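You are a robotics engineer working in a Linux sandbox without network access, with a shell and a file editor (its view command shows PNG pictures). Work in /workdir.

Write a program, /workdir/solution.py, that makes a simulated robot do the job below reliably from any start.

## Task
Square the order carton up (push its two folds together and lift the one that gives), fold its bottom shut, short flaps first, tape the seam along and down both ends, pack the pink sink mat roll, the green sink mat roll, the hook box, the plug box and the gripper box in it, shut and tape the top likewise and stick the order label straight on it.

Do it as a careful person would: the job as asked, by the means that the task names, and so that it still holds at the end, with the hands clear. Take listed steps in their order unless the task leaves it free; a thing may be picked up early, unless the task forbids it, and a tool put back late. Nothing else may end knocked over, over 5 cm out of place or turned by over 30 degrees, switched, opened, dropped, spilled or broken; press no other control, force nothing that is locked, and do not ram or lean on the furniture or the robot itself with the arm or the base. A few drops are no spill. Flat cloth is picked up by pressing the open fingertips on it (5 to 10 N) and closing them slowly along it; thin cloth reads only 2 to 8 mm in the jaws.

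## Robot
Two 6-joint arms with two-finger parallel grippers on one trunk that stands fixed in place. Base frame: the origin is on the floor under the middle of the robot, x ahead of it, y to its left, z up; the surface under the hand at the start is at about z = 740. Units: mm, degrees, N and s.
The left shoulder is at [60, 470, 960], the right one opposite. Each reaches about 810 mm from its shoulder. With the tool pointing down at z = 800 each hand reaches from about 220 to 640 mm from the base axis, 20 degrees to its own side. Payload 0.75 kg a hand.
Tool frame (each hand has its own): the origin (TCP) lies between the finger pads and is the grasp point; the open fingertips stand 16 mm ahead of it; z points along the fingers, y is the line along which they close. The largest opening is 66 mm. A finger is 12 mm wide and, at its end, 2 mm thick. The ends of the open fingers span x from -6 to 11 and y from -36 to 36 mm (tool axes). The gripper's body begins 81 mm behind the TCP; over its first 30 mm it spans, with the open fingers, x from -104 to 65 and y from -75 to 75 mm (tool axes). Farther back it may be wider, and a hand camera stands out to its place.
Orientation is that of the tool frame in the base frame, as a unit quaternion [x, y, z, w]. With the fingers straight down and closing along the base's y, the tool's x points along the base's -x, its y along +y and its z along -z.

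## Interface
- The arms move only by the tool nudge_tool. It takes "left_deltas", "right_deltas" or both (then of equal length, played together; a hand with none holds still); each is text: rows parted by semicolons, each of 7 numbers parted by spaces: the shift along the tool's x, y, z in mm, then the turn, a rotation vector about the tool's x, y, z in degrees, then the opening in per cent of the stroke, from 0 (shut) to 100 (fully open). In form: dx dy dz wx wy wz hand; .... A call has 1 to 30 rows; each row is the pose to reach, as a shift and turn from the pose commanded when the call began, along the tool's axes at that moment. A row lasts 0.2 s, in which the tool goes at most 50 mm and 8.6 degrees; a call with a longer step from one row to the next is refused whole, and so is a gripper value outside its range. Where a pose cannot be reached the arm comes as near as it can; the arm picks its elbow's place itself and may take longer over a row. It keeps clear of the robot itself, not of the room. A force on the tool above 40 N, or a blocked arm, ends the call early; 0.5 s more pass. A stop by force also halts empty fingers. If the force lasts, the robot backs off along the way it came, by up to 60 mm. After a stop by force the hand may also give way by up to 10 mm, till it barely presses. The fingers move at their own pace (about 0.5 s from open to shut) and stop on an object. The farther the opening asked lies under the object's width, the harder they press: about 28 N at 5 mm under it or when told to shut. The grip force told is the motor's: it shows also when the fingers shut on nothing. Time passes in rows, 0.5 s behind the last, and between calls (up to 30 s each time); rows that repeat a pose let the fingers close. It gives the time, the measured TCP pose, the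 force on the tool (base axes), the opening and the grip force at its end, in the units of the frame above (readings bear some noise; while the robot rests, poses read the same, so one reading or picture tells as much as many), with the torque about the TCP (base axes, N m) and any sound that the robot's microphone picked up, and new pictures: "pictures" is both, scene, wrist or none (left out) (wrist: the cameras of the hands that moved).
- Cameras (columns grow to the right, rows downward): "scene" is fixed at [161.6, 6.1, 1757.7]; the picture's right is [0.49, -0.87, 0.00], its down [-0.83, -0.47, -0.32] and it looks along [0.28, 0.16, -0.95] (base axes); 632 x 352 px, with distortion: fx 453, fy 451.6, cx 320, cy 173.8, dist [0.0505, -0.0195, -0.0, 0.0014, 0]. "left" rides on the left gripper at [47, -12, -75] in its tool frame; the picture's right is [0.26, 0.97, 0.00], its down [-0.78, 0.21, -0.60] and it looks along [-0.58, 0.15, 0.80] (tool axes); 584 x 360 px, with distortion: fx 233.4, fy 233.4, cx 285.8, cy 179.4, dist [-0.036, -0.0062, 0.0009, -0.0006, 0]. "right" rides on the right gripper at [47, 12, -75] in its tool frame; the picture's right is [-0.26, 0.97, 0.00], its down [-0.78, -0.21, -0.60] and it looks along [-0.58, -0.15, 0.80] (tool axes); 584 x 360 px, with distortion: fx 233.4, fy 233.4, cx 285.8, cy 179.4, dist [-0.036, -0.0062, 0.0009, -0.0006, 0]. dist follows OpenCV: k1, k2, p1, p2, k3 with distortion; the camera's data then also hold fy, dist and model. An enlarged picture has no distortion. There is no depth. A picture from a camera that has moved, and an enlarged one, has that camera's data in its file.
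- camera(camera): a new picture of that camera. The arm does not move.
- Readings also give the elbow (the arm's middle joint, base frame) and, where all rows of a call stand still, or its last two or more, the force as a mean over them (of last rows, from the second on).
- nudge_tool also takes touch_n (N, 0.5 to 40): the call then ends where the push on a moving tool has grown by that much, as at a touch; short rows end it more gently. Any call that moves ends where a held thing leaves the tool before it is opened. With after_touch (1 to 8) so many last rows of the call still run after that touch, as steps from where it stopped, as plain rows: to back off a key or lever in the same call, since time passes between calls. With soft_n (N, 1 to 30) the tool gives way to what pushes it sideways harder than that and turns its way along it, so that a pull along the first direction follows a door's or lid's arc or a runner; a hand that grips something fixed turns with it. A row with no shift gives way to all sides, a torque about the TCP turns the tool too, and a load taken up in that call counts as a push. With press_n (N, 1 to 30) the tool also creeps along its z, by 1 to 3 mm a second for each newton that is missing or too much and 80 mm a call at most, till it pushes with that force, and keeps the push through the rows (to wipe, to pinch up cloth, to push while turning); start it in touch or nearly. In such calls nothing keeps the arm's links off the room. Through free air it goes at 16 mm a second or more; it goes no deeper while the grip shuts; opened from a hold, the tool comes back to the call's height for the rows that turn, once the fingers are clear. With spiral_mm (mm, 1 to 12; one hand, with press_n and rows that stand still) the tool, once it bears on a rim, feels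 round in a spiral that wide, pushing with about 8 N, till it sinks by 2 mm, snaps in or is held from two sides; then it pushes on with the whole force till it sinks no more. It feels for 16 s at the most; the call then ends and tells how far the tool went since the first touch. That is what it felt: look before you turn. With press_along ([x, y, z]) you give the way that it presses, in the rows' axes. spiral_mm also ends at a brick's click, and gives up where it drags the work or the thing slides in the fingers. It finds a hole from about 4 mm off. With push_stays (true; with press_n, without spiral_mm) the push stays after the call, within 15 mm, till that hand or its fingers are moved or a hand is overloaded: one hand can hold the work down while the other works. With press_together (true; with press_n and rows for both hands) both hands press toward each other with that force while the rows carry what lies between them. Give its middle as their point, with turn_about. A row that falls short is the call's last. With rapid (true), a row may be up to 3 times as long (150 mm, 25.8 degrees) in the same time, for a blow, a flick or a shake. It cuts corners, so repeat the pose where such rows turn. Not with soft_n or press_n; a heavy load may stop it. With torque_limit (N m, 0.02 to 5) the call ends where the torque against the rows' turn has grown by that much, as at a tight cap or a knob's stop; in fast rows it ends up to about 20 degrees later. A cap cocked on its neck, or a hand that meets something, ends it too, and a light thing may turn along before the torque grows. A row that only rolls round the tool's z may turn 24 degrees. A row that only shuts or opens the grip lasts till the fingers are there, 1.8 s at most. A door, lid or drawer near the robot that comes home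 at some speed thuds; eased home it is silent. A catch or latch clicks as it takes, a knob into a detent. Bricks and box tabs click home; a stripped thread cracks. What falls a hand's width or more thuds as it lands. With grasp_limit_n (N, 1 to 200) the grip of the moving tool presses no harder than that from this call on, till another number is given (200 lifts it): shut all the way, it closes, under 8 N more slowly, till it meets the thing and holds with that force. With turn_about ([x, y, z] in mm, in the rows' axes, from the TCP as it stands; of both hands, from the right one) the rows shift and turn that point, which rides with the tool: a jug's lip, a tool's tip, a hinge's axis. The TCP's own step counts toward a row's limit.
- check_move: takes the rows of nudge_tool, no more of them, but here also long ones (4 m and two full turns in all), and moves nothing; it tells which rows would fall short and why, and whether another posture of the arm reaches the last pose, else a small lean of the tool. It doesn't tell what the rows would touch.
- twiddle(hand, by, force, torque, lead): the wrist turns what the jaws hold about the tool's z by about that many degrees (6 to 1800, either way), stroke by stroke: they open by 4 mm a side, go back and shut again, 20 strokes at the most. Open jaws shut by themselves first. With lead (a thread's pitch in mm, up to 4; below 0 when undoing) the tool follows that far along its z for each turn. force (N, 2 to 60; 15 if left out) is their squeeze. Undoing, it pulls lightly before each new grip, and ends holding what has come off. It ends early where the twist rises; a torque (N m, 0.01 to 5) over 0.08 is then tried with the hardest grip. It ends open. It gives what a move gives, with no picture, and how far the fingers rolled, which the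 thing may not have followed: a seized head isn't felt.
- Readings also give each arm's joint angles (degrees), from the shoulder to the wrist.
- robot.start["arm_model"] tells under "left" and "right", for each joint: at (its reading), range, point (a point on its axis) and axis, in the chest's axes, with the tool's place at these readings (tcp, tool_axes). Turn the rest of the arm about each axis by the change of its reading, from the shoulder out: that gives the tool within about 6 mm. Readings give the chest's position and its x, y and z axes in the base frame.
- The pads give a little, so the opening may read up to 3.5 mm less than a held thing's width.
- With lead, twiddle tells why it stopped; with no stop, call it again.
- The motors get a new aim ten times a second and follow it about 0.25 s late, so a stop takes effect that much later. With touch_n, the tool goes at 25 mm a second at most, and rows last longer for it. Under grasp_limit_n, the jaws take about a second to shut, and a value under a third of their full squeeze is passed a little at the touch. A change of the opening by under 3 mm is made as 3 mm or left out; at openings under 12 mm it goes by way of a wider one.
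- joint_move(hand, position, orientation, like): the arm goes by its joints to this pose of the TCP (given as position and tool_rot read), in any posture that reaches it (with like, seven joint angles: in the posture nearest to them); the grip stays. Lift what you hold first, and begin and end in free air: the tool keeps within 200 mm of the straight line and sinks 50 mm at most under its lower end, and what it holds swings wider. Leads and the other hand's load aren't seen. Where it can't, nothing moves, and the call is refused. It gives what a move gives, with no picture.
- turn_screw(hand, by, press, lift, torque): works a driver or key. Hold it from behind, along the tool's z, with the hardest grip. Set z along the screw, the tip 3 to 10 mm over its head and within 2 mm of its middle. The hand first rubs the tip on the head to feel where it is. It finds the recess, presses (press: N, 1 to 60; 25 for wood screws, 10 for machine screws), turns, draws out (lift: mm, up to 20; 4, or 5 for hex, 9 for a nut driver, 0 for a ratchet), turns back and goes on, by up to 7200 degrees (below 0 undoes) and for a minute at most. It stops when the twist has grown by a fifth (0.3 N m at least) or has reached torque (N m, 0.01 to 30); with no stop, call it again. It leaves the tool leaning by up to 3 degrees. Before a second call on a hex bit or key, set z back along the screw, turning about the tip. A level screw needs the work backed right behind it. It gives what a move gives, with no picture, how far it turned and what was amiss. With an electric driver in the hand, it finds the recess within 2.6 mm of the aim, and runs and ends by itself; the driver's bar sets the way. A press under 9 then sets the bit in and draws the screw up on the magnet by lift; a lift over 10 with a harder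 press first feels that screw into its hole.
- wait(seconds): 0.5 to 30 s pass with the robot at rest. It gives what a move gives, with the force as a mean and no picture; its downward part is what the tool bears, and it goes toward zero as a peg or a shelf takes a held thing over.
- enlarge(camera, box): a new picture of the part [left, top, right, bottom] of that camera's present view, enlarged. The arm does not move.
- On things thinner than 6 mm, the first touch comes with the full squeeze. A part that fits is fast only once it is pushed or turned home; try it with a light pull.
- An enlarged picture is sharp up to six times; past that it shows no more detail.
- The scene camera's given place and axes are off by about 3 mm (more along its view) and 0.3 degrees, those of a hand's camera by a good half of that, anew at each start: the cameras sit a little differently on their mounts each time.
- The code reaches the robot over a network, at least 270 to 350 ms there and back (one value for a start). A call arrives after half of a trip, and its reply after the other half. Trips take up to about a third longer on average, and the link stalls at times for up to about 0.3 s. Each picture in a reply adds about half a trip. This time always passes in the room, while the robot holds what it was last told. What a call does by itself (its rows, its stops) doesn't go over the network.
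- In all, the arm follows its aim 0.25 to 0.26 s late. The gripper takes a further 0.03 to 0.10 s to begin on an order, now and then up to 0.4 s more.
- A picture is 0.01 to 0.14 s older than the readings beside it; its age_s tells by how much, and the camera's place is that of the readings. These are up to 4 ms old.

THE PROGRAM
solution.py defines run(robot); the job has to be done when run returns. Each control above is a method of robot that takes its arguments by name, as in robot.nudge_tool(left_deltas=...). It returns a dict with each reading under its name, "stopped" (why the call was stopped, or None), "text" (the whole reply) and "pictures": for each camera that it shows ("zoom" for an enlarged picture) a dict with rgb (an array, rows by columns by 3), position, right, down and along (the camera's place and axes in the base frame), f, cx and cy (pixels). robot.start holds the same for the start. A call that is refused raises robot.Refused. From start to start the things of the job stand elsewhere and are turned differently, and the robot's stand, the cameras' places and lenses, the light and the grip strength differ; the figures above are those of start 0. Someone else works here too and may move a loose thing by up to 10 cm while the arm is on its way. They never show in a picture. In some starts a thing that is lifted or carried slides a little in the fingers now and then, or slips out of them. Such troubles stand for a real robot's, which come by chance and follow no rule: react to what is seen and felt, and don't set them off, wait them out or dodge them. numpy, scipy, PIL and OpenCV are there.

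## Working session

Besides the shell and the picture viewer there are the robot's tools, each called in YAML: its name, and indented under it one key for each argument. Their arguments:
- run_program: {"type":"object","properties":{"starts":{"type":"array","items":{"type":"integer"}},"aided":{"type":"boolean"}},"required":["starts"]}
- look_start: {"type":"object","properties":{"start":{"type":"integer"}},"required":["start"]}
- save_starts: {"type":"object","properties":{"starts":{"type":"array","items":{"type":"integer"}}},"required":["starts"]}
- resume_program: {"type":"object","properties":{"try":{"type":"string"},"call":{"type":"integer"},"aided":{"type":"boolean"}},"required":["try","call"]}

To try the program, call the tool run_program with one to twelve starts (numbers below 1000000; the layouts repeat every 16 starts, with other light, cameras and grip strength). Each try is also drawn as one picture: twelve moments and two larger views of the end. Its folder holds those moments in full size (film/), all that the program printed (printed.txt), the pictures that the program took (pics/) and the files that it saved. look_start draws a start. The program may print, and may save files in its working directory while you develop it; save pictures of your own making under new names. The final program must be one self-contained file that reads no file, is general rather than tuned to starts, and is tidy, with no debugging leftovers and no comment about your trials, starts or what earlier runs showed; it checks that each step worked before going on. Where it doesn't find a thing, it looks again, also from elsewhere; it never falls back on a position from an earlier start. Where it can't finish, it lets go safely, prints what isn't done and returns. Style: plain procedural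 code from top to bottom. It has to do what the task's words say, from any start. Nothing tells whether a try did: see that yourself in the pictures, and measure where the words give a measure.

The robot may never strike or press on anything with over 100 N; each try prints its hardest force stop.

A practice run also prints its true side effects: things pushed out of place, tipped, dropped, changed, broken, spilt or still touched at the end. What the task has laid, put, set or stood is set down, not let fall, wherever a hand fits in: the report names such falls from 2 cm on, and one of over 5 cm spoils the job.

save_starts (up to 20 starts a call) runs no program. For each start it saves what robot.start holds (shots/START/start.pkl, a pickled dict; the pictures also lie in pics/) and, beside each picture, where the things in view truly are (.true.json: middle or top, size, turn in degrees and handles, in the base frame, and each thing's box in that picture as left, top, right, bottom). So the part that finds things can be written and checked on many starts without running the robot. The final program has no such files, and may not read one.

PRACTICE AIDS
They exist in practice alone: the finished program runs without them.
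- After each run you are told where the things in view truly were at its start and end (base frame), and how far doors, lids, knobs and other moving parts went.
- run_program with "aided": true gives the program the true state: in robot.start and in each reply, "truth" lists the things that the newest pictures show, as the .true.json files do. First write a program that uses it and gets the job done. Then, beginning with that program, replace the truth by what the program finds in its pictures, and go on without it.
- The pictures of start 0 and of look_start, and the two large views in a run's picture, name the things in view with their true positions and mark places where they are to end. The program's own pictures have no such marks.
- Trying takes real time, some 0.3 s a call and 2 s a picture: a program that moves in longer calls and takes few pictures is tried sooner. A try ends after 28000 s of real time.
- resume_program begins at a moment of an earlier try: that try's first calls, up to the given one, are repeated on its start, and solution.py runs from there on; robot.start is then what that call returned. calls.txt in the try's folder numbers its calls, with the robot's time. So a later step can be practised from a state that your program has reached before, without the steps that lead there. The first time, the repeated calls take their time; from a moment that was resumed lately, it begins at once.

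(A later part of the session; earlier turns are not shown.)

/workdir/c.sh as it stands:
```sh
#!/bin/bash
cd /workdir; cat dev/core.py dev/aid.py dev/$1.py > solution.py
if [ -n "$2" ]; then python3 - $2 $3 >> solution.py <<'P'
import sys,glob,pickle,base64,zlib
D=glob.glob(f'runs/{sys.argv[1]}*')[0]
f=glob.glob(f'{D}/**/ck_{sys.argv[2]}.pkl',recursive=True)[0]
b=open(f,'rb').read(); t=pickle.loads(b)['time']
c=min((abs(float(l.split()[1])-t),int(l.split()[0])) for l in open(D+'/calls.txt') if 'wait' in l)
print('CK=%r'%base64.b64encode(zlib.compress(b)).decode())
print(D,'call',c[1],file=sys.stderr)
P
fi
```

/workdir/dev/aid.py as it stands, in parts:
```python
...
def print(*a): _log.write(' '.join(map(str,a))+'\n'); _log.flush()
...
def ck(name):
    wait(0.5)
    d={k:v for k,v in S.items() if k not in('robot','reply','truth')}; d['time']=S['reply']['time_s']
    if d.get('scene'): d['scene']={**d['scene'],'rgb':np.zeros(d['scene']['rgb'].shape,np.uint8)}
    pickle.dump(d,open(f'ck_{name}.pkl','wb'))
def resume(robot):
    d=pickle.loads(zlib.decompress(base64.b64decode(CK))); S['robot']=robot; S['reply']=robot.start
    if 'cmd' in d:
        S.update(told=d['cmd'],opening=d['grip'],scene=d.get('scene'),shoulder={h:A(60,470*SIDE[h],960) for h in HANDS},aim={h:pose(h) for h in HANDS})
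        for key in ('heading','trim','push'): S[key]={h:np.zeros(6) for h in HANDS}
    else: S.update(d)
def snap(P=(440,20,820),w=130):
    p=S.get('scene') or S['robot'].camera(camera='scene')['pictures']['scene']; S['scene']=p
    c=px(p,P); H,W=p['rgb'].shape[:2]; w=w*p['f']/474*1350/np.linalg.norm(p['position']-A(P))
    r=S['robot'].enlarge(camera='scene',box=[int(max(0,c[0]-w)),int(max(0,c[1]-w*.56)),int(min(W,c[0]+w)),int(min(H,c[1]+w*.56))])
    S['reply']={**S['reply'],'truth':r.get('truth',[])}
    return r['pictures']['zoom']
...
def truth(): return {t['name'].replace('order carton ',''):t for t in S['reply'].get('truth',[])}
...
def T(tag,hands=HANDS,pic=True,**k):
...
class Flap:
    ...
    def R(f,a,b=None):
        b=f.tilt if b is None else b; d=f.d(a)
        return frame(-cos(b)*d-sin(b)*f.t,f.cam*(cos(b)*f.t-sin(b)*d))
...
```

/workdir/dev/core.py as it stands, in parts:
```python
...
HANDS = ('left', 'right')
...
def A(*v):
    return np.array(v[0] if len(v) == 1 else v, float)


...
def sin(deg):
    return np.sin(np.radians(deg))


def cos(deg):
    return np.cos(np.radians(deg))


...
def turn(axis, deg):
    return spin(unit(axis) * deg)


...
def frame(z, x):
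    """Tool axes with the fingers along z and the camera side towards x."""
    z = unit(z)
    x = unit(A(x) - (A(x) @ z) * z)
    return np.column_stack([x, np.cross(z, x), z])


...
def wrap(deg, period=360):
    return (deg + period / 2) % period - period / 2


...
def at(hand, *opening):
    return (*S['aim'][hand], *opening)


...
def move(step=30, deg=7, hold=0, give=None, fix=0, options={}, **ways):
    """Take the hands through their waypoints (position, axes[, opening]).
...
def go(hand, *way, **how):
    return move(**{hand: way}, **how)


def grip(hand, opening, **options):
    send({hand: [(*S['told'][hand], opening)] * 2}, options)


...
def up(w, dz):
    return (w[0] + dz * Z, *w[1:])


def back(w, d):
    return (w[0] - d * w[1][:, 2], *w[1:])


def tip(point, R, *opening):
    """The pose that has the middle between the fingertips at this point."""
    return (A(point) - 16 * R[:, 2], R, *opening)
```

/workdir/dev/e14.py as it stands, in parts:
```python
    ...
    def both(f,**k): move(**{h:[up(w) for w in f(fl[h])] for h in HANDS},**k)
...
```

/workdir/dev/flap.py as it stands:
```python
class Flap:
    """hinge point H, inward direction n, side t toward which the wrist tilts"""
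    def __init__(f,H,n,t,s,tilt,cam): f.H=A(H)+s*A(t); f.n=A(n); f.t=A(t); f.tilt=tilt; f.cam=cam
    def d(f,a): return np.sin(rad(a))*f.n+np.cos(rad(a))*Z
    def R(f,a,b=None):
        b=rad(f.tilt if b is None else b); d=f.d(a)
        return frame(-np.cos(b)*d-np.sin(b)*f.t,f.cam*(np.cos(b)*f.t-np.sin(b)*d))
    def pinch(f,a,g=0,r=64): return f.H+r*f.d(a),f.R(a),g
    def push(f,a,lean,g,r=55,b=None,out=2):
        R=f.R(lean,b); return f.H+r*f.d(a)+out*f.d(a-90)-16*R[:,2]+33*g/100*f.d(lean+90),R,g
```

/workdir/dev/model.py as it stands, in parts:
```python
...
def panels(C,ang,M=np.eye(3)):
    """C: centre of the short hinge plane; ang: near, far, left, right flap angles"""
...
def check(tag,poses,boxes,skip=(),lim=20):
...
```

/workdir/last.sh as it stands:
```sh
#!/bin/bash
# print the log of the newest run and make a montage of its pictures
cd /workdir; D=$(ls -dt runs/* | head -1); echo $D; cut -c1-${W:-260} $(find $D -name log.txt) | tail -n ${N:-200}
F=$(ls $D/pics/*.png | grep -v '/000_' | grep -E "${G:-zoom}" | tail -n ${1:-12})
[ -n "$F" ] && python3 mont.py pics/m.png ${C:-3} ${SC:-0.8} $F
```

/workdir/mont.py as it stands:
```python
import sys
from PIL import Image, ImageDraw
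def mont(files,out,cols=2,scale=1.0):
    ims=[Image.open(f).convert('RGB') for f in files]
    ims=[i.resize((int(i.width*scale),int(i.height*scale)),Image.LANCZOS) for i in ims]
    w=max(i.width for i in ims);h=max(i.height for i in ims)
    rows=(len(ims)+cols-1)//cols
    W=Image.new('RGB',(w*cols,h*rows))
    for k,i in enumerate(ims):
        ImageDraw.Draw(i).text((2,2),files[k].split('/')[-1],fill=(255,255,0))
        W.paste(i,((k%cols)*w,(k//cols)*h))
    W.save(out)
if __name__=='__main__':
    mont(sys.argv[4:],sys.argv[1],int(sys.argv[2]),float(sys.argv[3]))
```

resume_program:
  try: "033_start15"
  call: 123
  aided: true

```text
start 15: the program ran to its end; ended at 259 s after 22 calls; force stops 0; side effects: none; picture: runs/035_start15/film.png
truly, at the start (base frame, mm): sink mat roll middle [410.0, 310.0, 760.0], turned 0.0 degrees; order carton inside top [395.0, 120.0, 828.0], turned -90.0 degrees; sink mat roll middle [410.0, 385.0, 760.0], turned 0.0 degrees; hook box middle [345.0, -230.0, 757.0], turned 0.0 degrees; plug box middle [440.0, -230.0, 757.0], turned 0.0 degrees; gripper box middle [530.0, -230.0, 755.0], turned 0.0 degrees; order label middle [620.0, 330.0, 815.0], turned -90.0 degrees; order carton left bottom flap middle [350.0, 155.0, 749.0], turned to 0.0 degrees (shut 90.0, open 0.0); order carton back bottom flap middle [346.0, -50.0, 752.0], turned to 0.0 degrees (shut 90.0, open 0.0); order carton left wall middle [440.0, 155.0, 749.0], turned to 2.0 degrees (shut 90.0, open 0.0); order carton front bottom flap middle [346.0, 120.0, 742.0], turned to 0.0 degrees (shut 90.0, open 0.0); order carton back wall middle [440.0, -50.0, 752.0], turned to 178.0 degrees (shut 90.0, open 0.0); order carton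 left top flap middle [530.0, 155.0, 749.0], turned to 0.0 degrees (shut 90.0, open 0.0); order carton back top flap middle [534.0, -50.0, 752.0], turned to 0.0 degrees (shut 90.0, open 0.0); order carton front top flap middle [534.0, 120.0, 742.0], turned to 0.0 degrees (shut 90.0, open 0.0); label feeder middle [646.0, 330.0, 777.0], turned -90.0 degrees
truly, at the end (base frame, mm): order carton middle [439.0, 108.0, 876.0], turned 164.0 degrees; sink mat roll middle [413.0, 302.0, 760.0], turned 0.0 degrees; order carton inside top [415.0, 25.0, 921.0], turned 164.0 degrees; sink mat roll middle [410.0, 385.0, 760.0], turned 0.0 degrees; hook box middle [345.0, -230.0, 757.0], turned 0.0 degrees; plug box middle [440.0, -230.0, 757.0], turned 0.0 degrees; gripper box middle [530.0, -230.0, 755.0], turned 0.0 degrees; order label middle [620.0, 330.0, 815.0], turned -90.0 degrees; order carton right bottom flap middle [337.0, 46.0, 936.0], turned to 73.1 degrees (shut 90.0, open 0.0); order carton back bottom flap middle [392.0, -55.0, 970.0], turned to 5.5 degrees (shut 90.0, open 0.0); order carton front bottom flap middle [448.0, 141.0, 954.0], turned to -51.4 degrees (shut 90.0, open 0.0); order carton right wall middle [297.0, 57.0, 876.0], turned to 89.5 degrees (shut 90.0, open 0.0); order carton back wall middle [391.0, -59.0, 876.0], turned to 90.5 degrees (shut 90.0, open 0.0); order carton left bottom flap middle [494.0, 3.0, 940.0], turned to 66.9 degrees (shut 90.0, open 0.0); order carton right top flap middle [298.0, 57.0, 787.0], turned to 0.2 degrees (shut 90.0, open 0.0); order carton back top flap middle [390.0, -60.0, 783.0], turned to -1.2 degrees (shut 90.0, open 0.0)
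truly, parts that move: order carton left bottom flap turns from 90 (shut) to 0 (open) degrees: 0 at the start, 0 to 83 on the way, 66.9 at the end; order carton back bottom flap turns from 90 (shut) to 0 (open) degrees: 0 at the start, -50.9 to 35.8 on the way, 5.5 at the end; order carton left wall turns from 90 (shut) to 0 (open) degrees: 2 at the start, 2 to 88.5 on the way, 87.7 at the end; order carton front bottom flap turns from 90 (shut) to 0 (open) degrees: 0 at the start, -63.4 to 0 on the way, -51.4 at the end; order carton back wall turns from 90 (shut) to 0 (open) degrees: 178 at the start, 90.5 to 178 on the way, 90.5 at the end; order carton left top flap turns from 90 (shut) to 0 (open) degrees: 0 at the start, 0 to 0 on the way, 0 at the end; order carton back top flap turns from 90 (shut) to 0 (open) degrees: 0 at the start, -1.2 to 0.6 on the way, -1.2 at the end; order carton front top flap turns from 90 (shut) to 0 (open) degrees: 0 at the start, -1 to 0.8 on the way, 0.6 at the end
```

```bash
cd /workdir; C=3 SC=0.8 ./last.sh
```

```text
runs/035_start15
wedge t=227 |l p[408,13,926] m[-1,-2,11] u[0,1,-5] F[1,0,8] w46 |r p[268,-173,1014] m[1,-1,-1] u[0,0,0] F[2,3,1] w46 || BB=-51 FB=-50 LB=78 RB=89 sh=88 l[527,-28,876] r[284,-15,876] in[408,-21,921],177
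pinch t=231 |l p[408,11,926] m[-1,-4,10] u[0,1,-5] F[-2,1,6] w46 |r p[317,-133,982] m[1,-1,-1] u[0,0,0] F[-2,-6,-1] w2 || BB=-30 FB=-50 LB=78 RB=89 sh=88 r[283,-17,877] l[527,-29,876] in[407,-22,921],177
r40 t=236 |l p[415,20,925] m[5,5,9] u[0,1,-5] F[0,4,10] w46 |r p[322,-60,985] m[2,-1,9] u[-2,2,-8] F[-5,-12,3] w4 || BB=29 FB=-50 LB=80 RB=91 sh=88 r[289,-7,880] l[532,-26,880] in[414,-14,925],176
anchor t=247 |l p[368,103,980] m[-1,1,-3] u[0,0,0] F[-2,4,-1] w0 |r p[318,-54,982] m[-2,5,6] u[-2,2,-8] F[0,-2,2] w2 || BB=36 FB=-52 LB=83 RB=89 sh=88 r[285,-8,881] in[410,-14,926],176
a50 t=252 |l p[369,103,980] m[0,0,-2] u[0,0,0] F[-2,3,-1] w0 |r p[311,-22,975] m[-2,2,-7] u[0,0,0] F[2,7,1] w66 || BB=5 FB=-52 LB=67 RB=74 sh=89 r[292,38,876] in[412,11,921],167
a80 t=255 |l p[369,102,981] m[0,0,-2] u[0,0,0] F[-1,3,-1] w0 |r p[313,-16,964] m[0,0,-1] u[0,0,0] F[2,6,1] w66 || BB=6 FB=-52 LB=67 RB=73 sh=89 r[296,54,876] in[415,22,921],165
a96 t=257 |l p[369,102,981] m[0,0,-2] u[0,0,0] F[-1,3,1] w0 |r p[313,-19,950] m[0,-1,0] u[0,1,1] F[-1,0,2] w66 || BB=6 FB=-51 LB=67 RB=73 sh=90 r[297,57,876] in[415,25,921],164
```

View /workdir/pics/m.png

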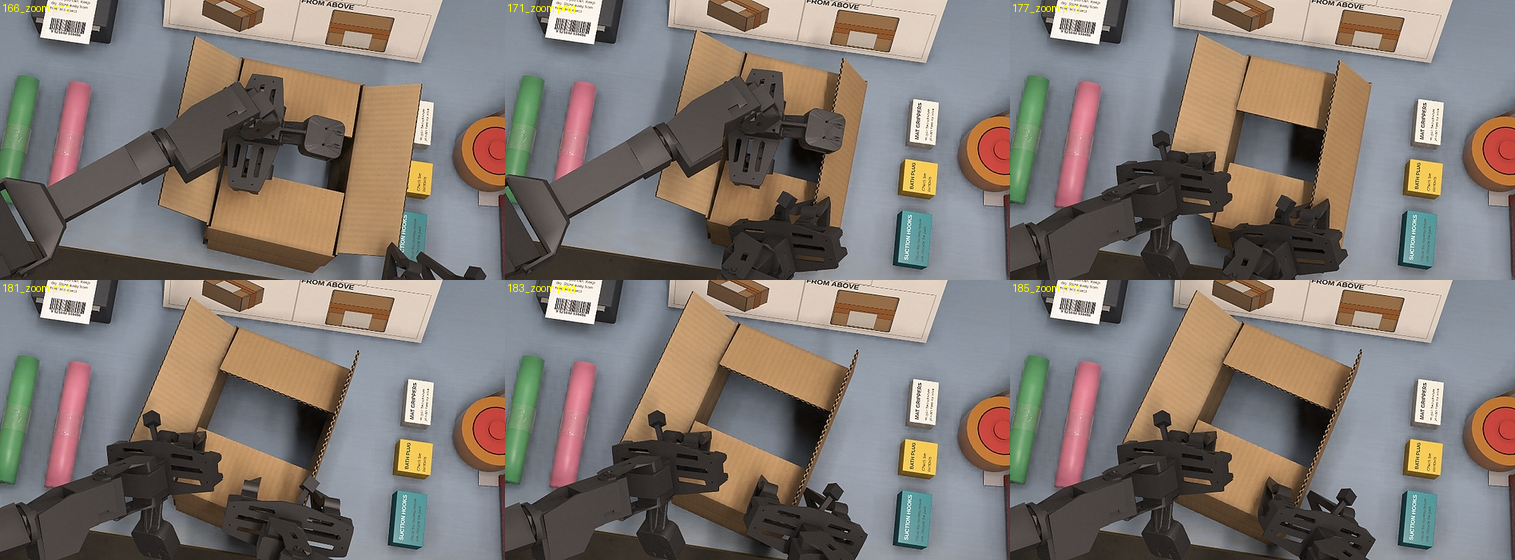

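```bash
cd /workdir
cat > /tmp/t2.py <<'P'
exec(open('/workdir/dev/model.py').read())
exec(open('/workdir/dev/flap.py').read().split('def up(')[0])
for zh in (923,840):
  C=A(405,0,zh); print(zh)
  RW=turn(X,-14)@frame(-Z,Y); W=tip(C+A(0,30,-18),RW,100)
  far=Flap(C+122*X,-X,-Y,30,35,1)
  for x in (-22,0): check(f'hold{x}',{'left':tip(C+A(x,30,-18),RW,100),'right':far.push(112,-5,0,r=52,b=30)},panels(C,(100,112,-50,-50)),[('lf','nearF'),('lf','farF'),('rf','farF')])
  r=Flap(C+A(0,-86.5,4),Y,-X,100,65,1); sk=[('lf','nearF'),('lf','farF'),('rf','rightF')]
  for a in (-50,-20,10,45): check(f'r{a}',{'left':W,'right':r.pinch(a,r=55)},panels(C,(100,100,-50,a)),sk)
  l=Flap(C+A(0,86.5,4),-Y,-X,-15,25,1)
  for a,ln,ar in ((-50,-30,45),(-10,-30,45),(20,-30,45),(45,-30,45),(65,0,65)): check(f'l{a}',{'left':l.push(a,ln,100,r=60),'right':r.pinch(ar,r=55)},panels(C,(90,90,a,ar)),[('lf','leftF'),('rf','rightF')])
P
python3 /tmp/t2.py
```

```text
923
hold-22 l:528[10, 67, -43] r:562[28, 68, -59] r.cam-rightF=-2 r.f--rightF=9 r.f--rightW=10 r.f+-rightF=11 r.f+-rightW=12
hold0 l:542[10, 69, -44] r:562[28, 68, -59] r.cam-rightF=-2 r.f--rightF=9 r.f--rightW=10 r.f+-rightF=11 r.f+-rightW=12
r-50 l:542[10, 69, -44] r:290[-106, 57, -166] l.cam-leftF=14
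r-20 l:542[10, 69, -44] r:356[-82, 61, 145] l.cam-leftF=14
r10 l:542[10, 69, -44] r:426[-71, 74, 107] l.cam-leftF=14
r45 l:542[10, 69, -44] r:491[-70, 91, 73] l.cam-leftF=14
l-50 l:424[3, 32, 50] r:491[-70, 91, 73] 
l-10 l:456[-1, 38, 56] r:491[-70, 91, 73] 
l20 l:477[-4, 39, 60] r:491[-70, 91, 73] 
l45 l:487[-6, 39, 63] r:491[-70, 91, 73] l.f--rightF=16
l65 l:574[-22, 78, 62] r:514[-73, 98, 55] l.f--rightF=-2 r.f+-nearF=6 r.f+-nearW=7 r.f+-leftF=8 r.f--leftF=10
840
hold-22 l:510[11, 55, -45] r:549[31, 58, -65] r.cam-rightF=-2 r.f--rightF=9 r.f--rightW=10 r.f+-rightF=11 r.f+-rightW=12
hold0 l:524[11, 57, -47] r:549[31, 58, -65] r.cam-rightF=-2 r.f--rightF=9 r.f--rightW=10 r.f+-rightF=11 r.f+-rightW=12
r-50 l:524[11, 57, -47] r:285[-115, 64, -148] l.cam-leftF=14 r.rail-plat=14
r-20 l:524[11, 57, -47] r:342[-91, 60, 162] l.cam-leftF=14
r10 l:524[11, 57, -47] r:413[-75, 70, 120] l.cam-leftF=14
r45 l:524[11, 57, -47] r:487[-70, 87, 82] l.cam-leftF=14 r.cam-plat=18 r.rail-plat=18
l-50 l:394[5, 17, 48] r:487[-70, 87, 82] r.cam-plat=18 r.rail-plat=18
l-10 l:424[-2, 23, 57] r:487[-70, 87, 82] r.cam-plat=18 r.rail-plat=18
l20 l:446[-6, 25, 62] r:487[-70, 87, 82] r.cam-plat=18 r.rail-plat=18
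l45 l:460[-9, 25, 66] r:487[-70, 87, 82] l.f--rightF=16 r.cam-plat=18 r.rail-plat=18
l65 l:552[-24, 65, 68] r:517[-72, 96, 63] l.f--rightF=-2 r.cam-plat=4 r.f+-nearF=6 r.f+-nearW=7 r.f+-leftF=8
```

```bash
cd /workdir; cat >> dev/aid.py <<'P'
def box(zh=None):
    """true centre of the hinge plane, seam direction, direction of the short walls"""
    snap(); Tt=truth(); I=Tt['inside']; yaw=wrap(I['yaw'],180); e=turn(Z,yaw)@X
    sh=[t['now'] if k!='back wall' else 180-t['now'] for k,t in Tt.items() if 'wall' in k and 'now' in t]; sh=sh[0] if sh else 90
    ws=[A(t['centre']) for k,t in Tt.items() if k in('left wall','right wall')]
    sg=1 if I['top'][2]>880 else -1
    C=A(I['top'])+sg*e*86.5*sin(sh-90)
    if len(ws)==2: C=(ws[0]+ws[1])/2
    C[2]=zh or (923 if sg>0 else 837)
    return C,e,turn(Z,yaw+sg*(sh-90))@Y
P
cat > dev/shut.py <<'P'
def shut_short():
    C,e,t=box(); n=np.cross(t,Z)
    near=Flap(C-122*e,n,t,0,20,1); far=Flap(C+122*e,-n,-t,15,38,1)
    start={'left':(near.pinch(0)[0],near.R(0),80),'right':(far.pinch(0)[0],far.R(12),80)}
    move(**{h:[up(at(h),50),back(start[h],60)] for h in HANDS})
    move(**{h:[start[h]] for h in HANDS},step=15)
    move(left=[at('left',0)],right=[(*far.pinch(12),)],hold=2,give=0); T('pinch',pic=False)
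    for h,f in (('left',near),('right',far)):
        lean=lambda a:np.interp(a,[25,60,90],[25,10,0]); tb=lambda a:np.interp(a,[25,90],[f.tilt,f.tilt*.6])
        go(h,*[f.pinch(a) for a in (15,25,35,45)],step=10,deg=5,give=0); T('p45',pic=False)
        grip(h,100)
        for aa in ((25,35,45),(55,65,75),(85,95,105),(115,122)):
            go(h,*[f.push(a,lean(a),100,r=66,b=tb(a)) for a in aa],step=10,deg=5,give=15); T(f'a{aa[-1]}',pic=aa[-1] in(122,))
        go(h,*[f.push(a,lean(a),100,r=66,b=tb(a),out=10) for a in (100,80,60)],up(f.push(60,lean(60),100,b=tb(60),out=10),30),step=15)
        if h=='left':
            RB=frame(.5*n-.15*t-.87*Z,n)
            go('left',tip(C-160*e+70*Z,RB,100),tip(C-140*e-15*Z,RB,100),step=20)
            go('left',tip(C-124*e-15*Z,RB,100),step=8,give=0)
def wedge():
    C,e,t=box(); far=Flap(C+122*e,-e,-t,20,22,1)
    RW=turn(e,-14)@frame(-Z,t); W=lambda x,z: tip(C+x*e+30*t+z*Z,RW,100)
    go('right',far.push(60,0,0,r=50,out=25))
    go('right',*[far.push(a,0,0,r=50) for a in (65,80,95,105)],step=10,give=8); T('hold',pic=False)
    go('left',up(back(at('left'),30),70),W(-30,70),W(-24,45))
    go('left',W(-24,10),W(-22,-18),step=10,give=5); T('near')
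    go('left',W(0,-20),step=6,give=5); T('wedge',pic=False)
    go('right',far.push(60,0,0,r=50,out=25),up(back(far.push(60,0,0,r=50,out=25),40),30),step=15); T('free')
def shut_long():
    C,e,t=box()
    r=Flap(C-86.5*t+4*Z,t,-e,100,60,1); l=Flap(C+86.5*t+4*Z,-t,-e,-15,25,1)
    lead=(r.pinch(-50,r=55)[0],r.R(-22),100)
    go('right',(C+A(-20,-200,150),at('right')[1]),up(back(lead,65),90),back(lead,65))
    go('right',lead,step=12); T('at')
    go('right',(r.pinch(-36,r=55)[0],r.R(-22),0),r.pinch(-22,r=55),step=7,hold=2,give=0); T('pinch',pic=False)
    go('right',*[r.pinch(a,r=55) for a in (-10,0,10)],step=10,deg=5,give=8)
    go('right',*[r.pinch(a,r=55) for a in (20,30,40,45)],step=10,deg=5,give=8); T('r45')
    go('left',back(at('left'),110),step=15)
    C,e,t=box(); l=Flap(C+86.5*t+4*Z,-t,-e,-15,25,1)
    w=l.push(-50,-30,100,r=62,out=18)
    go('left',up(w,70),w); T('l-50',pic=False)
    for aa in ((-50,-40,-30,-20),(-10,0,10),(22,34,45)):
        go('left',*[l.push(a,-30,100,r=62) for a in aa],step=10,deg=5,give=15); T(f'l{aa[-1]}',pic=aa[-1]==45)
    move(left=[l.push(55,-18,100,r=60),l.push(65,0,100,r=58)],right=[r.pinch(57,r=55),r.pinch(66,r=55)],step=8,deg=5,give=10); T('65')
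    grip('right',25); go('right',back(at('right'),55),step=12); T('off',pic=False)
    RH=frame(sin(25)*e-cos(25)*Z,-e)
    go('left',tip(C+15*e-2*Z,RH,100),step=6,give=8); T('down')
P
cat > dev/e20.py <<'P'
def run(robot):
    resume(robot)
    shut_short(); ck('f'); wedge(); ck('g'); shut_long(); ck('h')
P
sed -i 's#cat dev/core.py dev/aid.py#cat dev/core.py dev/aid.py dev/shut.py#' c.sh; ./c.sh e20 028 e
```

```text
runs/028_start15 call 92
```

resume_program:
  try: "028_start15"
  call: 92
  aided: true

```text
start 15: the program ran to its end; ended at 263 s after 56 calls; force stops 2, the hardest at 40 N; side effects: none; picture: runs/036_start15/film.png
truly, at the start (base frame, mm): sink mat roll middle [410.0, 310.0, 760.0], turned 0.0 degrees; order carton inside top [395.0, 120.0, 828.0], turned -90.0 degrees; sink mat roll middle [410.0, 385.0, 760.0], turned 0.0 degrees; hook box middle [345.0, -230.0, 757.0], turned 0.0 degrees; plug box middle [440.0, -230.0, 757.0], turned 0.0 degrees; gripper box middle [530.0, -230.0, 755.0], turned 0.0 degrees; order label middle [620.0, 330.0, 815.0], turned -90.0 degrees; order carton left bottom flap middle [350.0, 155.0, 749.0], turned to 0.0 degrees (shut 90.0, open 0.0); order carton back bottom flap middle [346.0, -50.0, 752.0], turned to 0.0 degrees (shut 90.0, open 0.0); order carton left wall middle [440.0, 155.0, 749.0], turned to 2.0 degrees (shut 90.0, open 0.0); order carton front bottom flap middle [346.0, 120.0, 742.0], turned to 0.0 degrees (shut 90.0, open 0.0); order carton back wall middle [440.0, -50.0, 752.0], turned to 178.0 degrees (shut 90.0, open 0.0); order carton left top flap middle [530.0, 155.0, 749.0], turned to 0.0 degrees (shut 90.0, open 0.0); order carton back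 top flap middle [534.0, -50.0, 752.0], turned to 0.0 degrees (shut 90.0, open 0.0); order carton front top flap middle [534.0, 120.0, 742.0], turned to 0.0 degrees (shut 90.0, open 0.0); label feeder middle [646.0, 330.0, 777.0], turned -90.0 degrees
truly, at the end (base frame, mm): order carton middle [411.0, 68.0, 876.0], turned -176.0 degrees; sink mat roll middle [413.0, 302.0, 760.0], turned 0.0 degrees; order carton inside top [417.0, -19.0, 921.0], turned -176.0 degrees; sink mat roll middle [410.0, 385.0, 760.0], turned 0.0 degrees; hook box middle [345.0, -230.0, 757.0], turned 0.0 degrees; plug box middle [440.0, -230.0, 757.0], turned 0.0 degrees; gripper box middle [530.0, -230.0, 755.0], turned 0.0 degrees; order label middle [620.0, 330.0, 815.0], turned -90.0 degrees; order carton left bottom flap middle [499.0, -13.0, 941.0], turned to 65.8 degrees (shut 90.0, open 0.0); order carton right bottom flap middle [335.0, -25.0, 941.0], turned to 66.4 degrees (shut 90.0, open 0.0); order carton back bottom flap middle [426.0, -139.0, 954.0], turned to -50.7 degrees (shut 90.0, open 0.0); order carton front bottom flap middle [408.0, 102.0, 954.0], turned to -51.8 degrees (shut 90.0, open 0.0); order carton back wall middle [423.0, -105.0, 876.0], turned to 90.0 degrees (shut 90.0, open 0.0); order carton left wall middle [539.0, -10.0, 876.0], turned to 90.0 degrees (shut 90.0, open 0.0); order carton right wall middle [295.0, -28.0, 876.0], turned to 90.0 degrees (shut 90.0, open 0.0); order carton back top flap middle [423.0, -105.0, 783.0], turned to 0.9 degrees (shut 90.0, open 0.0)
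truly, parts that move: order carton left bottom flap turns from 90 (shut) to 0 (open) degrees: 0 at the start, 0 to 122.8 on the way, 65.8 at the end; order carton back bottom flap turns from 90 (shut) to 0 (open) degrees: 0 at the start, -51 to 0 on the way, -50.7 at the end; order carton left wall turns from 90 (shut) to 0 (open) degrees: 2 at the start, 2 to 95.3 on the way, 90 at the end; order carton front bottom flap turns from 90 (shut) to 0 (open) degrees: 0 at the start, -63.1 to 0 on the way, -51.8 at the end; order carton back wall turns from 90 (shut) to 0 (open) degrees: 178 at the start, 84.7 to 178 on the way, 90 at the end; order carton left top flap turns from 90 (shut) to 0 (open) degrees: 0 at the start, -0.2 to 0 on the way, -0.2 at the end; order carton back top flap turns from 90 (shut) to 0 (open) degrees: 0 at the start, -0.1 to 0.9 on the way, 0.9 at the end; order carton front top flap turns from 90 (shut) to 0 (open) degrees: 0 at the start, 0 to 1.4 on the way, -0 at the end
```

```bash
cd /workdir; C=4 SC=0.8 ./last.sh 16
```

```text
runs/036_start15
pinch t=169 |l p[275,-2,987] m[0,-1,0] u[0,0,0] F[1,-1,2] w2 |r p[509,-17,986] m[3,0,0] u[0,0,0] F[9,7,2] w2 || BB=-51 FB=-50 LB=10 sh=95 l[520,-1,879] r[277,-3,876] in[390,-2,922],-180
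p45 t=172 |l p[321,2,980] m[1,-1,11] u[0,0,0] F[-4,4,5] w2 |r p[508,-17,984] m[1,0,-2] u[0,0,0] F[9,8,2] w2 || BB=-51 FB=-50 LB=11 RB=42 sh=95 r[275,-3,876] l[519,-1,877] in[389,-2,921],-180
a45 t=176 |l p[345,5,980] m[-11,-6,3] u[11,6,-3] F[-8,6,1] w66 |r p[511,-20,984] m[4,-3,-2] u[0,0,0] F[9,6,-1] w2 || BB=-51 FB=-50 LB=11 RB=36 sh=95 l[522,-4,877] r[278,-4,877] in[393,-4,921],180
a75 t=178 |l p[371,9,956] m[-1,-2,2] u[11,8,-5] F[-1,-2,5] w66 |r p[513,-22,984] m[6,-5,-2] u[0,0,0] F[7,2,-1] w2 || BB=-51 FB=-50 LB=11 RB=78 sh=95 l[524,-6,877] r[280,-2,876] in[394,-4,921],179
a105 t=179 |l p[374,8,934] m[2,-3,10] u[6,8,-11] F[-2,-3,12] w66 |r p[512,-20,984] m[5,-3,-1] u[0,0,0] F[7,5,0] w3 || BB=-51 FB=-50 LB=12 RB=102 sh=92 l[524,-5,878] r[280,-3,876] in[399,-4,922],179
a122 t=181 |l p[370,13,906] m[6,3,0] u[1,5,-11] F[2,-2,7] w66 |r p[510,-18,984] m[3,-1,-1] u[0,0,0] F[5,4,0] w2 || BB=-51 FB=-50 LB=11 RB=126 sh=93 r[278,-2,876] l[521,-3,878] in[395,-2,922],180
p45 t=193 |l p[260,-2,921] m[-5,-2,0] u[0,0,0] F[-3,5,0] w66 |r p[480,-24,968] m[5,-4,0] u[0,0,0] F[7,5,1] w2 || BB=-51 FB=-50 LB=43 RB=66 sh=93 r[276,-11,876] l[520,-5,876] in[393,-8,921],-178
a45 t=197 |l p[261,-2,922] m[-4,-3,0] u[0,0,0] F[-3,4,0] w66 |r p[450,-36,979] m[10,-5,4] u[-10,5,-4] F[-1,-3,1] w66 || BB=-51 FB=-50 LB=36 RB=66 sh=93 r[275,-11,876] l[519,-18,876] in[392,-14,921],178
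a75 t=198 |l p[261,-2,922] m[-4,-3,0] u[0,0,0] F[-3,4,0] w66 |r p[428,-34,955] m[4,-2,2] u[-12,6,-6] F[-1,-6,2] w66 || BB=-51 FB=-50 LB=77 RB=66 sh=93 r[275,-11,876] l[519,-17,876] in[393,-14,921],178
a105 t=200 |l p[261,-3,922] m[-4,-3,0] u[0,0,0] F[-1,4,1] w66 |r p[418,-27,922] m[-6,4,-1] u[-7,3,-5] F[2,0,6] w66 || BB=-51 FB=-50 LB=110 RB=66 sh=92 r[275,-11,876] l[519,-16,876] in[394,-13,921],179
a122 t=202 |l p[262,-2,922] m[-2,-3,0] u[0,0,0] F[-1,3,1] w66 |r p[424,-24,905] m[-7,6,1] u[1,-3,-5] F[-4,-3,3] w66 || BB=-51 LB=123 RB=66 sh=91 r[278,-11,876] l[521,-14,876] in[398,-12,921],179
REACH right 600
REACH right 594
hold t=210 |l p[264,-2,922] m[0,-3,0] u[0,0,0] F[-2,2,0] w66 |r p[484,-44,933] m[2,0,6] u[-2,0,-6] F[2,1,5] w0 || BB=-51 LB=105 RB=66 sh=91 r[286,-14,876] l[529,-21,876] in[406,-17,921],178
near t=217 |l p[388,16,924] m[0,-1,3] u[0,1,-3] F[0,-1,4] w66 |r p[484,-44,931] m[2,0,4] u[-2,0,-6] F[0,0,5] w0 || BB=-51 FB=-50 LB=107 RB=109 sh=91 l[529,-21,876] r[286,-14,876] in[406,-17,921],178
wedge t=219 |l p[410,18,918] m[0,1,-1] u[-1,0,-2] F[-5,5,0] w66 |r p[484,-44,931] m[2,1,4] u[-2,0,-6] F[0,0,4] w0 || BB=-51 FB=-50 LB=107 RB=103 sh=91 l[529,-21,876] r[286,-14,876] in[406,-17,921],178
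REACH right 600
REACH right 603
REACH right 607
REACH right 610
REACH right 614
REACH right 618
free t=222 |l p[425,12,958] m[16,-5,39] u[-1,0,-2] F[2,0,23] w66 |r p[491,-44,977] m[-9,16,-75] u[0,0,0] F[-8,-2,-23] w0 || BB=-51 FB=-50 LB=66 RB=75 sh=90 l[544,-26,876] r[300,-21,876] in[422,-23,921],179
REACH right 597
STOP stopped in row 3 (right hand): the force on the tool passed its limit at 40 N (the readings are from after the stop) (hand on the other arm); the commanded pose is now the measured one
STOP stopped in row 4 (right hand): the force on the tool passed its limit at 40 N (the readings are from after the stop); the commanded pose is now the measured one
at t=227 |l p[422,8,956] m[13,-9,38] u[-1,0,-2] F[-2,2,0] w66 |r p[486,-60,969] m[0,0,0] u[0,0,0] F[-4,-3,-3] w66 || BB=-51 FB=-50 LB=80 RB=66 sh=91 l[539,-23,876] r[295,-27,876] in[415,-25,921],-179
pinch t=236 |l p[422,7,957] m[13,-9,38] u[-1,0,-2] F[0,0,1] w66 |r p[327,-143,1062] m[7,-14,84] u[0,0,0] F[0,-4,-2] w0 || BB=-51 FB=-50 LB=79 RB=66 sh=91 l[539,-23,876] r[295,-27,876] in[415,-25,921],-179
r45 t=240 |l p[422,7,957] m[13,-10,39] u[-1,0,-2] F[0,1,1] w66 |r p[327,-81,1045] m[6,-12,79] u[-1,1,-8] F[0,-6,0] w0 || BB=-51 FB=-50 LB=79 RB=66 sh=91 l[539,-23,876] r[295,-27,876] in[415,-25,921],-179
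l-50 t=248 |l p[423,92,984] m[3,-9,2] u[0,0,0] F[0,0,4] w66 |r p[327,-80,1046] m[5,-11,80] u[-1,1,-8] F[-1,-4,-1] w0 || BB=-51 FB=-63 LB=66 RB=66 sh=90 r[292,-28,876] l[536,-22,876] in[414,-24,921],-179
l-20 t=250 |l p[418,70,1014] m[-3,6,0] u[3,-6,0] F[-4,5,-1] w66 |r p[327,-80,1046] m[5,-11,80] u[-1,1,-8] F[-1,-4,0] w0 || BB=-51 FB=-52 LB=66 RB=66 sh=90 r[295,-28,876] l[539,-10,876] in[417,-19,921],-176
l10 t=252 |l p[422,33,1022] m[1,0,4] u[2,-5,-4] F[-4,5,-1] w66 |r p[326,-80,1046] m[5,-10,80] u[-1,1,-8] F[-1,-3,0] w0 || BB=-51 FB=-52 LB=66 RB=66 sh=90 r[295,-28,876] l[539,-10,876] in[417,-19,921],-176
l45 t=254 |l p[424,-2,1005] m[2,-2,4] u[0,-3,-9] F[-3,5,-1] w66 |r p[326,-80,1046] m[5,-10,80] u[-1,1,-8] F[-1,-3,0] w0 || BB=-51 FB=-52 LB=66 RB=66 sh=90 l[539,-10,876] r[295,-28,876] in[417,-19,921],-176
REACH left 597
65 t=257 |l p[422,-17,986] m[0,5,18] u[0,-3,-10] F[-5,8,-2] w66 |r p[328,-72,1033] m[6,-14,83] u[-1,2,-10] F[-1,-6,-1] w0 || BB=-51 FB=-52 LB=66 RB=66 sh=90 l[539,-10,876] r[295,-28,876] in[417,-19,921],-176
off t=260 |l p[422,-17,986] m[0,4,18] u[0,-3,-10] F[-4,6,-1] w66 |r p[327,-73,1033] m[53,-41,73] u[0,0,0] F[-1,-3,-1] w16 || BB=-51 FB=-52 LB=66 RB=66 sh=90 l[539,-10,876] r[295,-28,876] in[417,-19,921],-176
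REACH left 595
down t=261 |l p[422,-17,986] m[0,6,50] u[0,-1,-8] F[-4,5,-1] w66 |r p[327,-73,1033] m[53,-41,73] u[0,0,0] F[0,-4,0] w16 || BB=-51 FB=-52 LB=66 RB=66 sh=90 l[539,-10,876] r[295,-28,876] in[417,-19,921],-176
```

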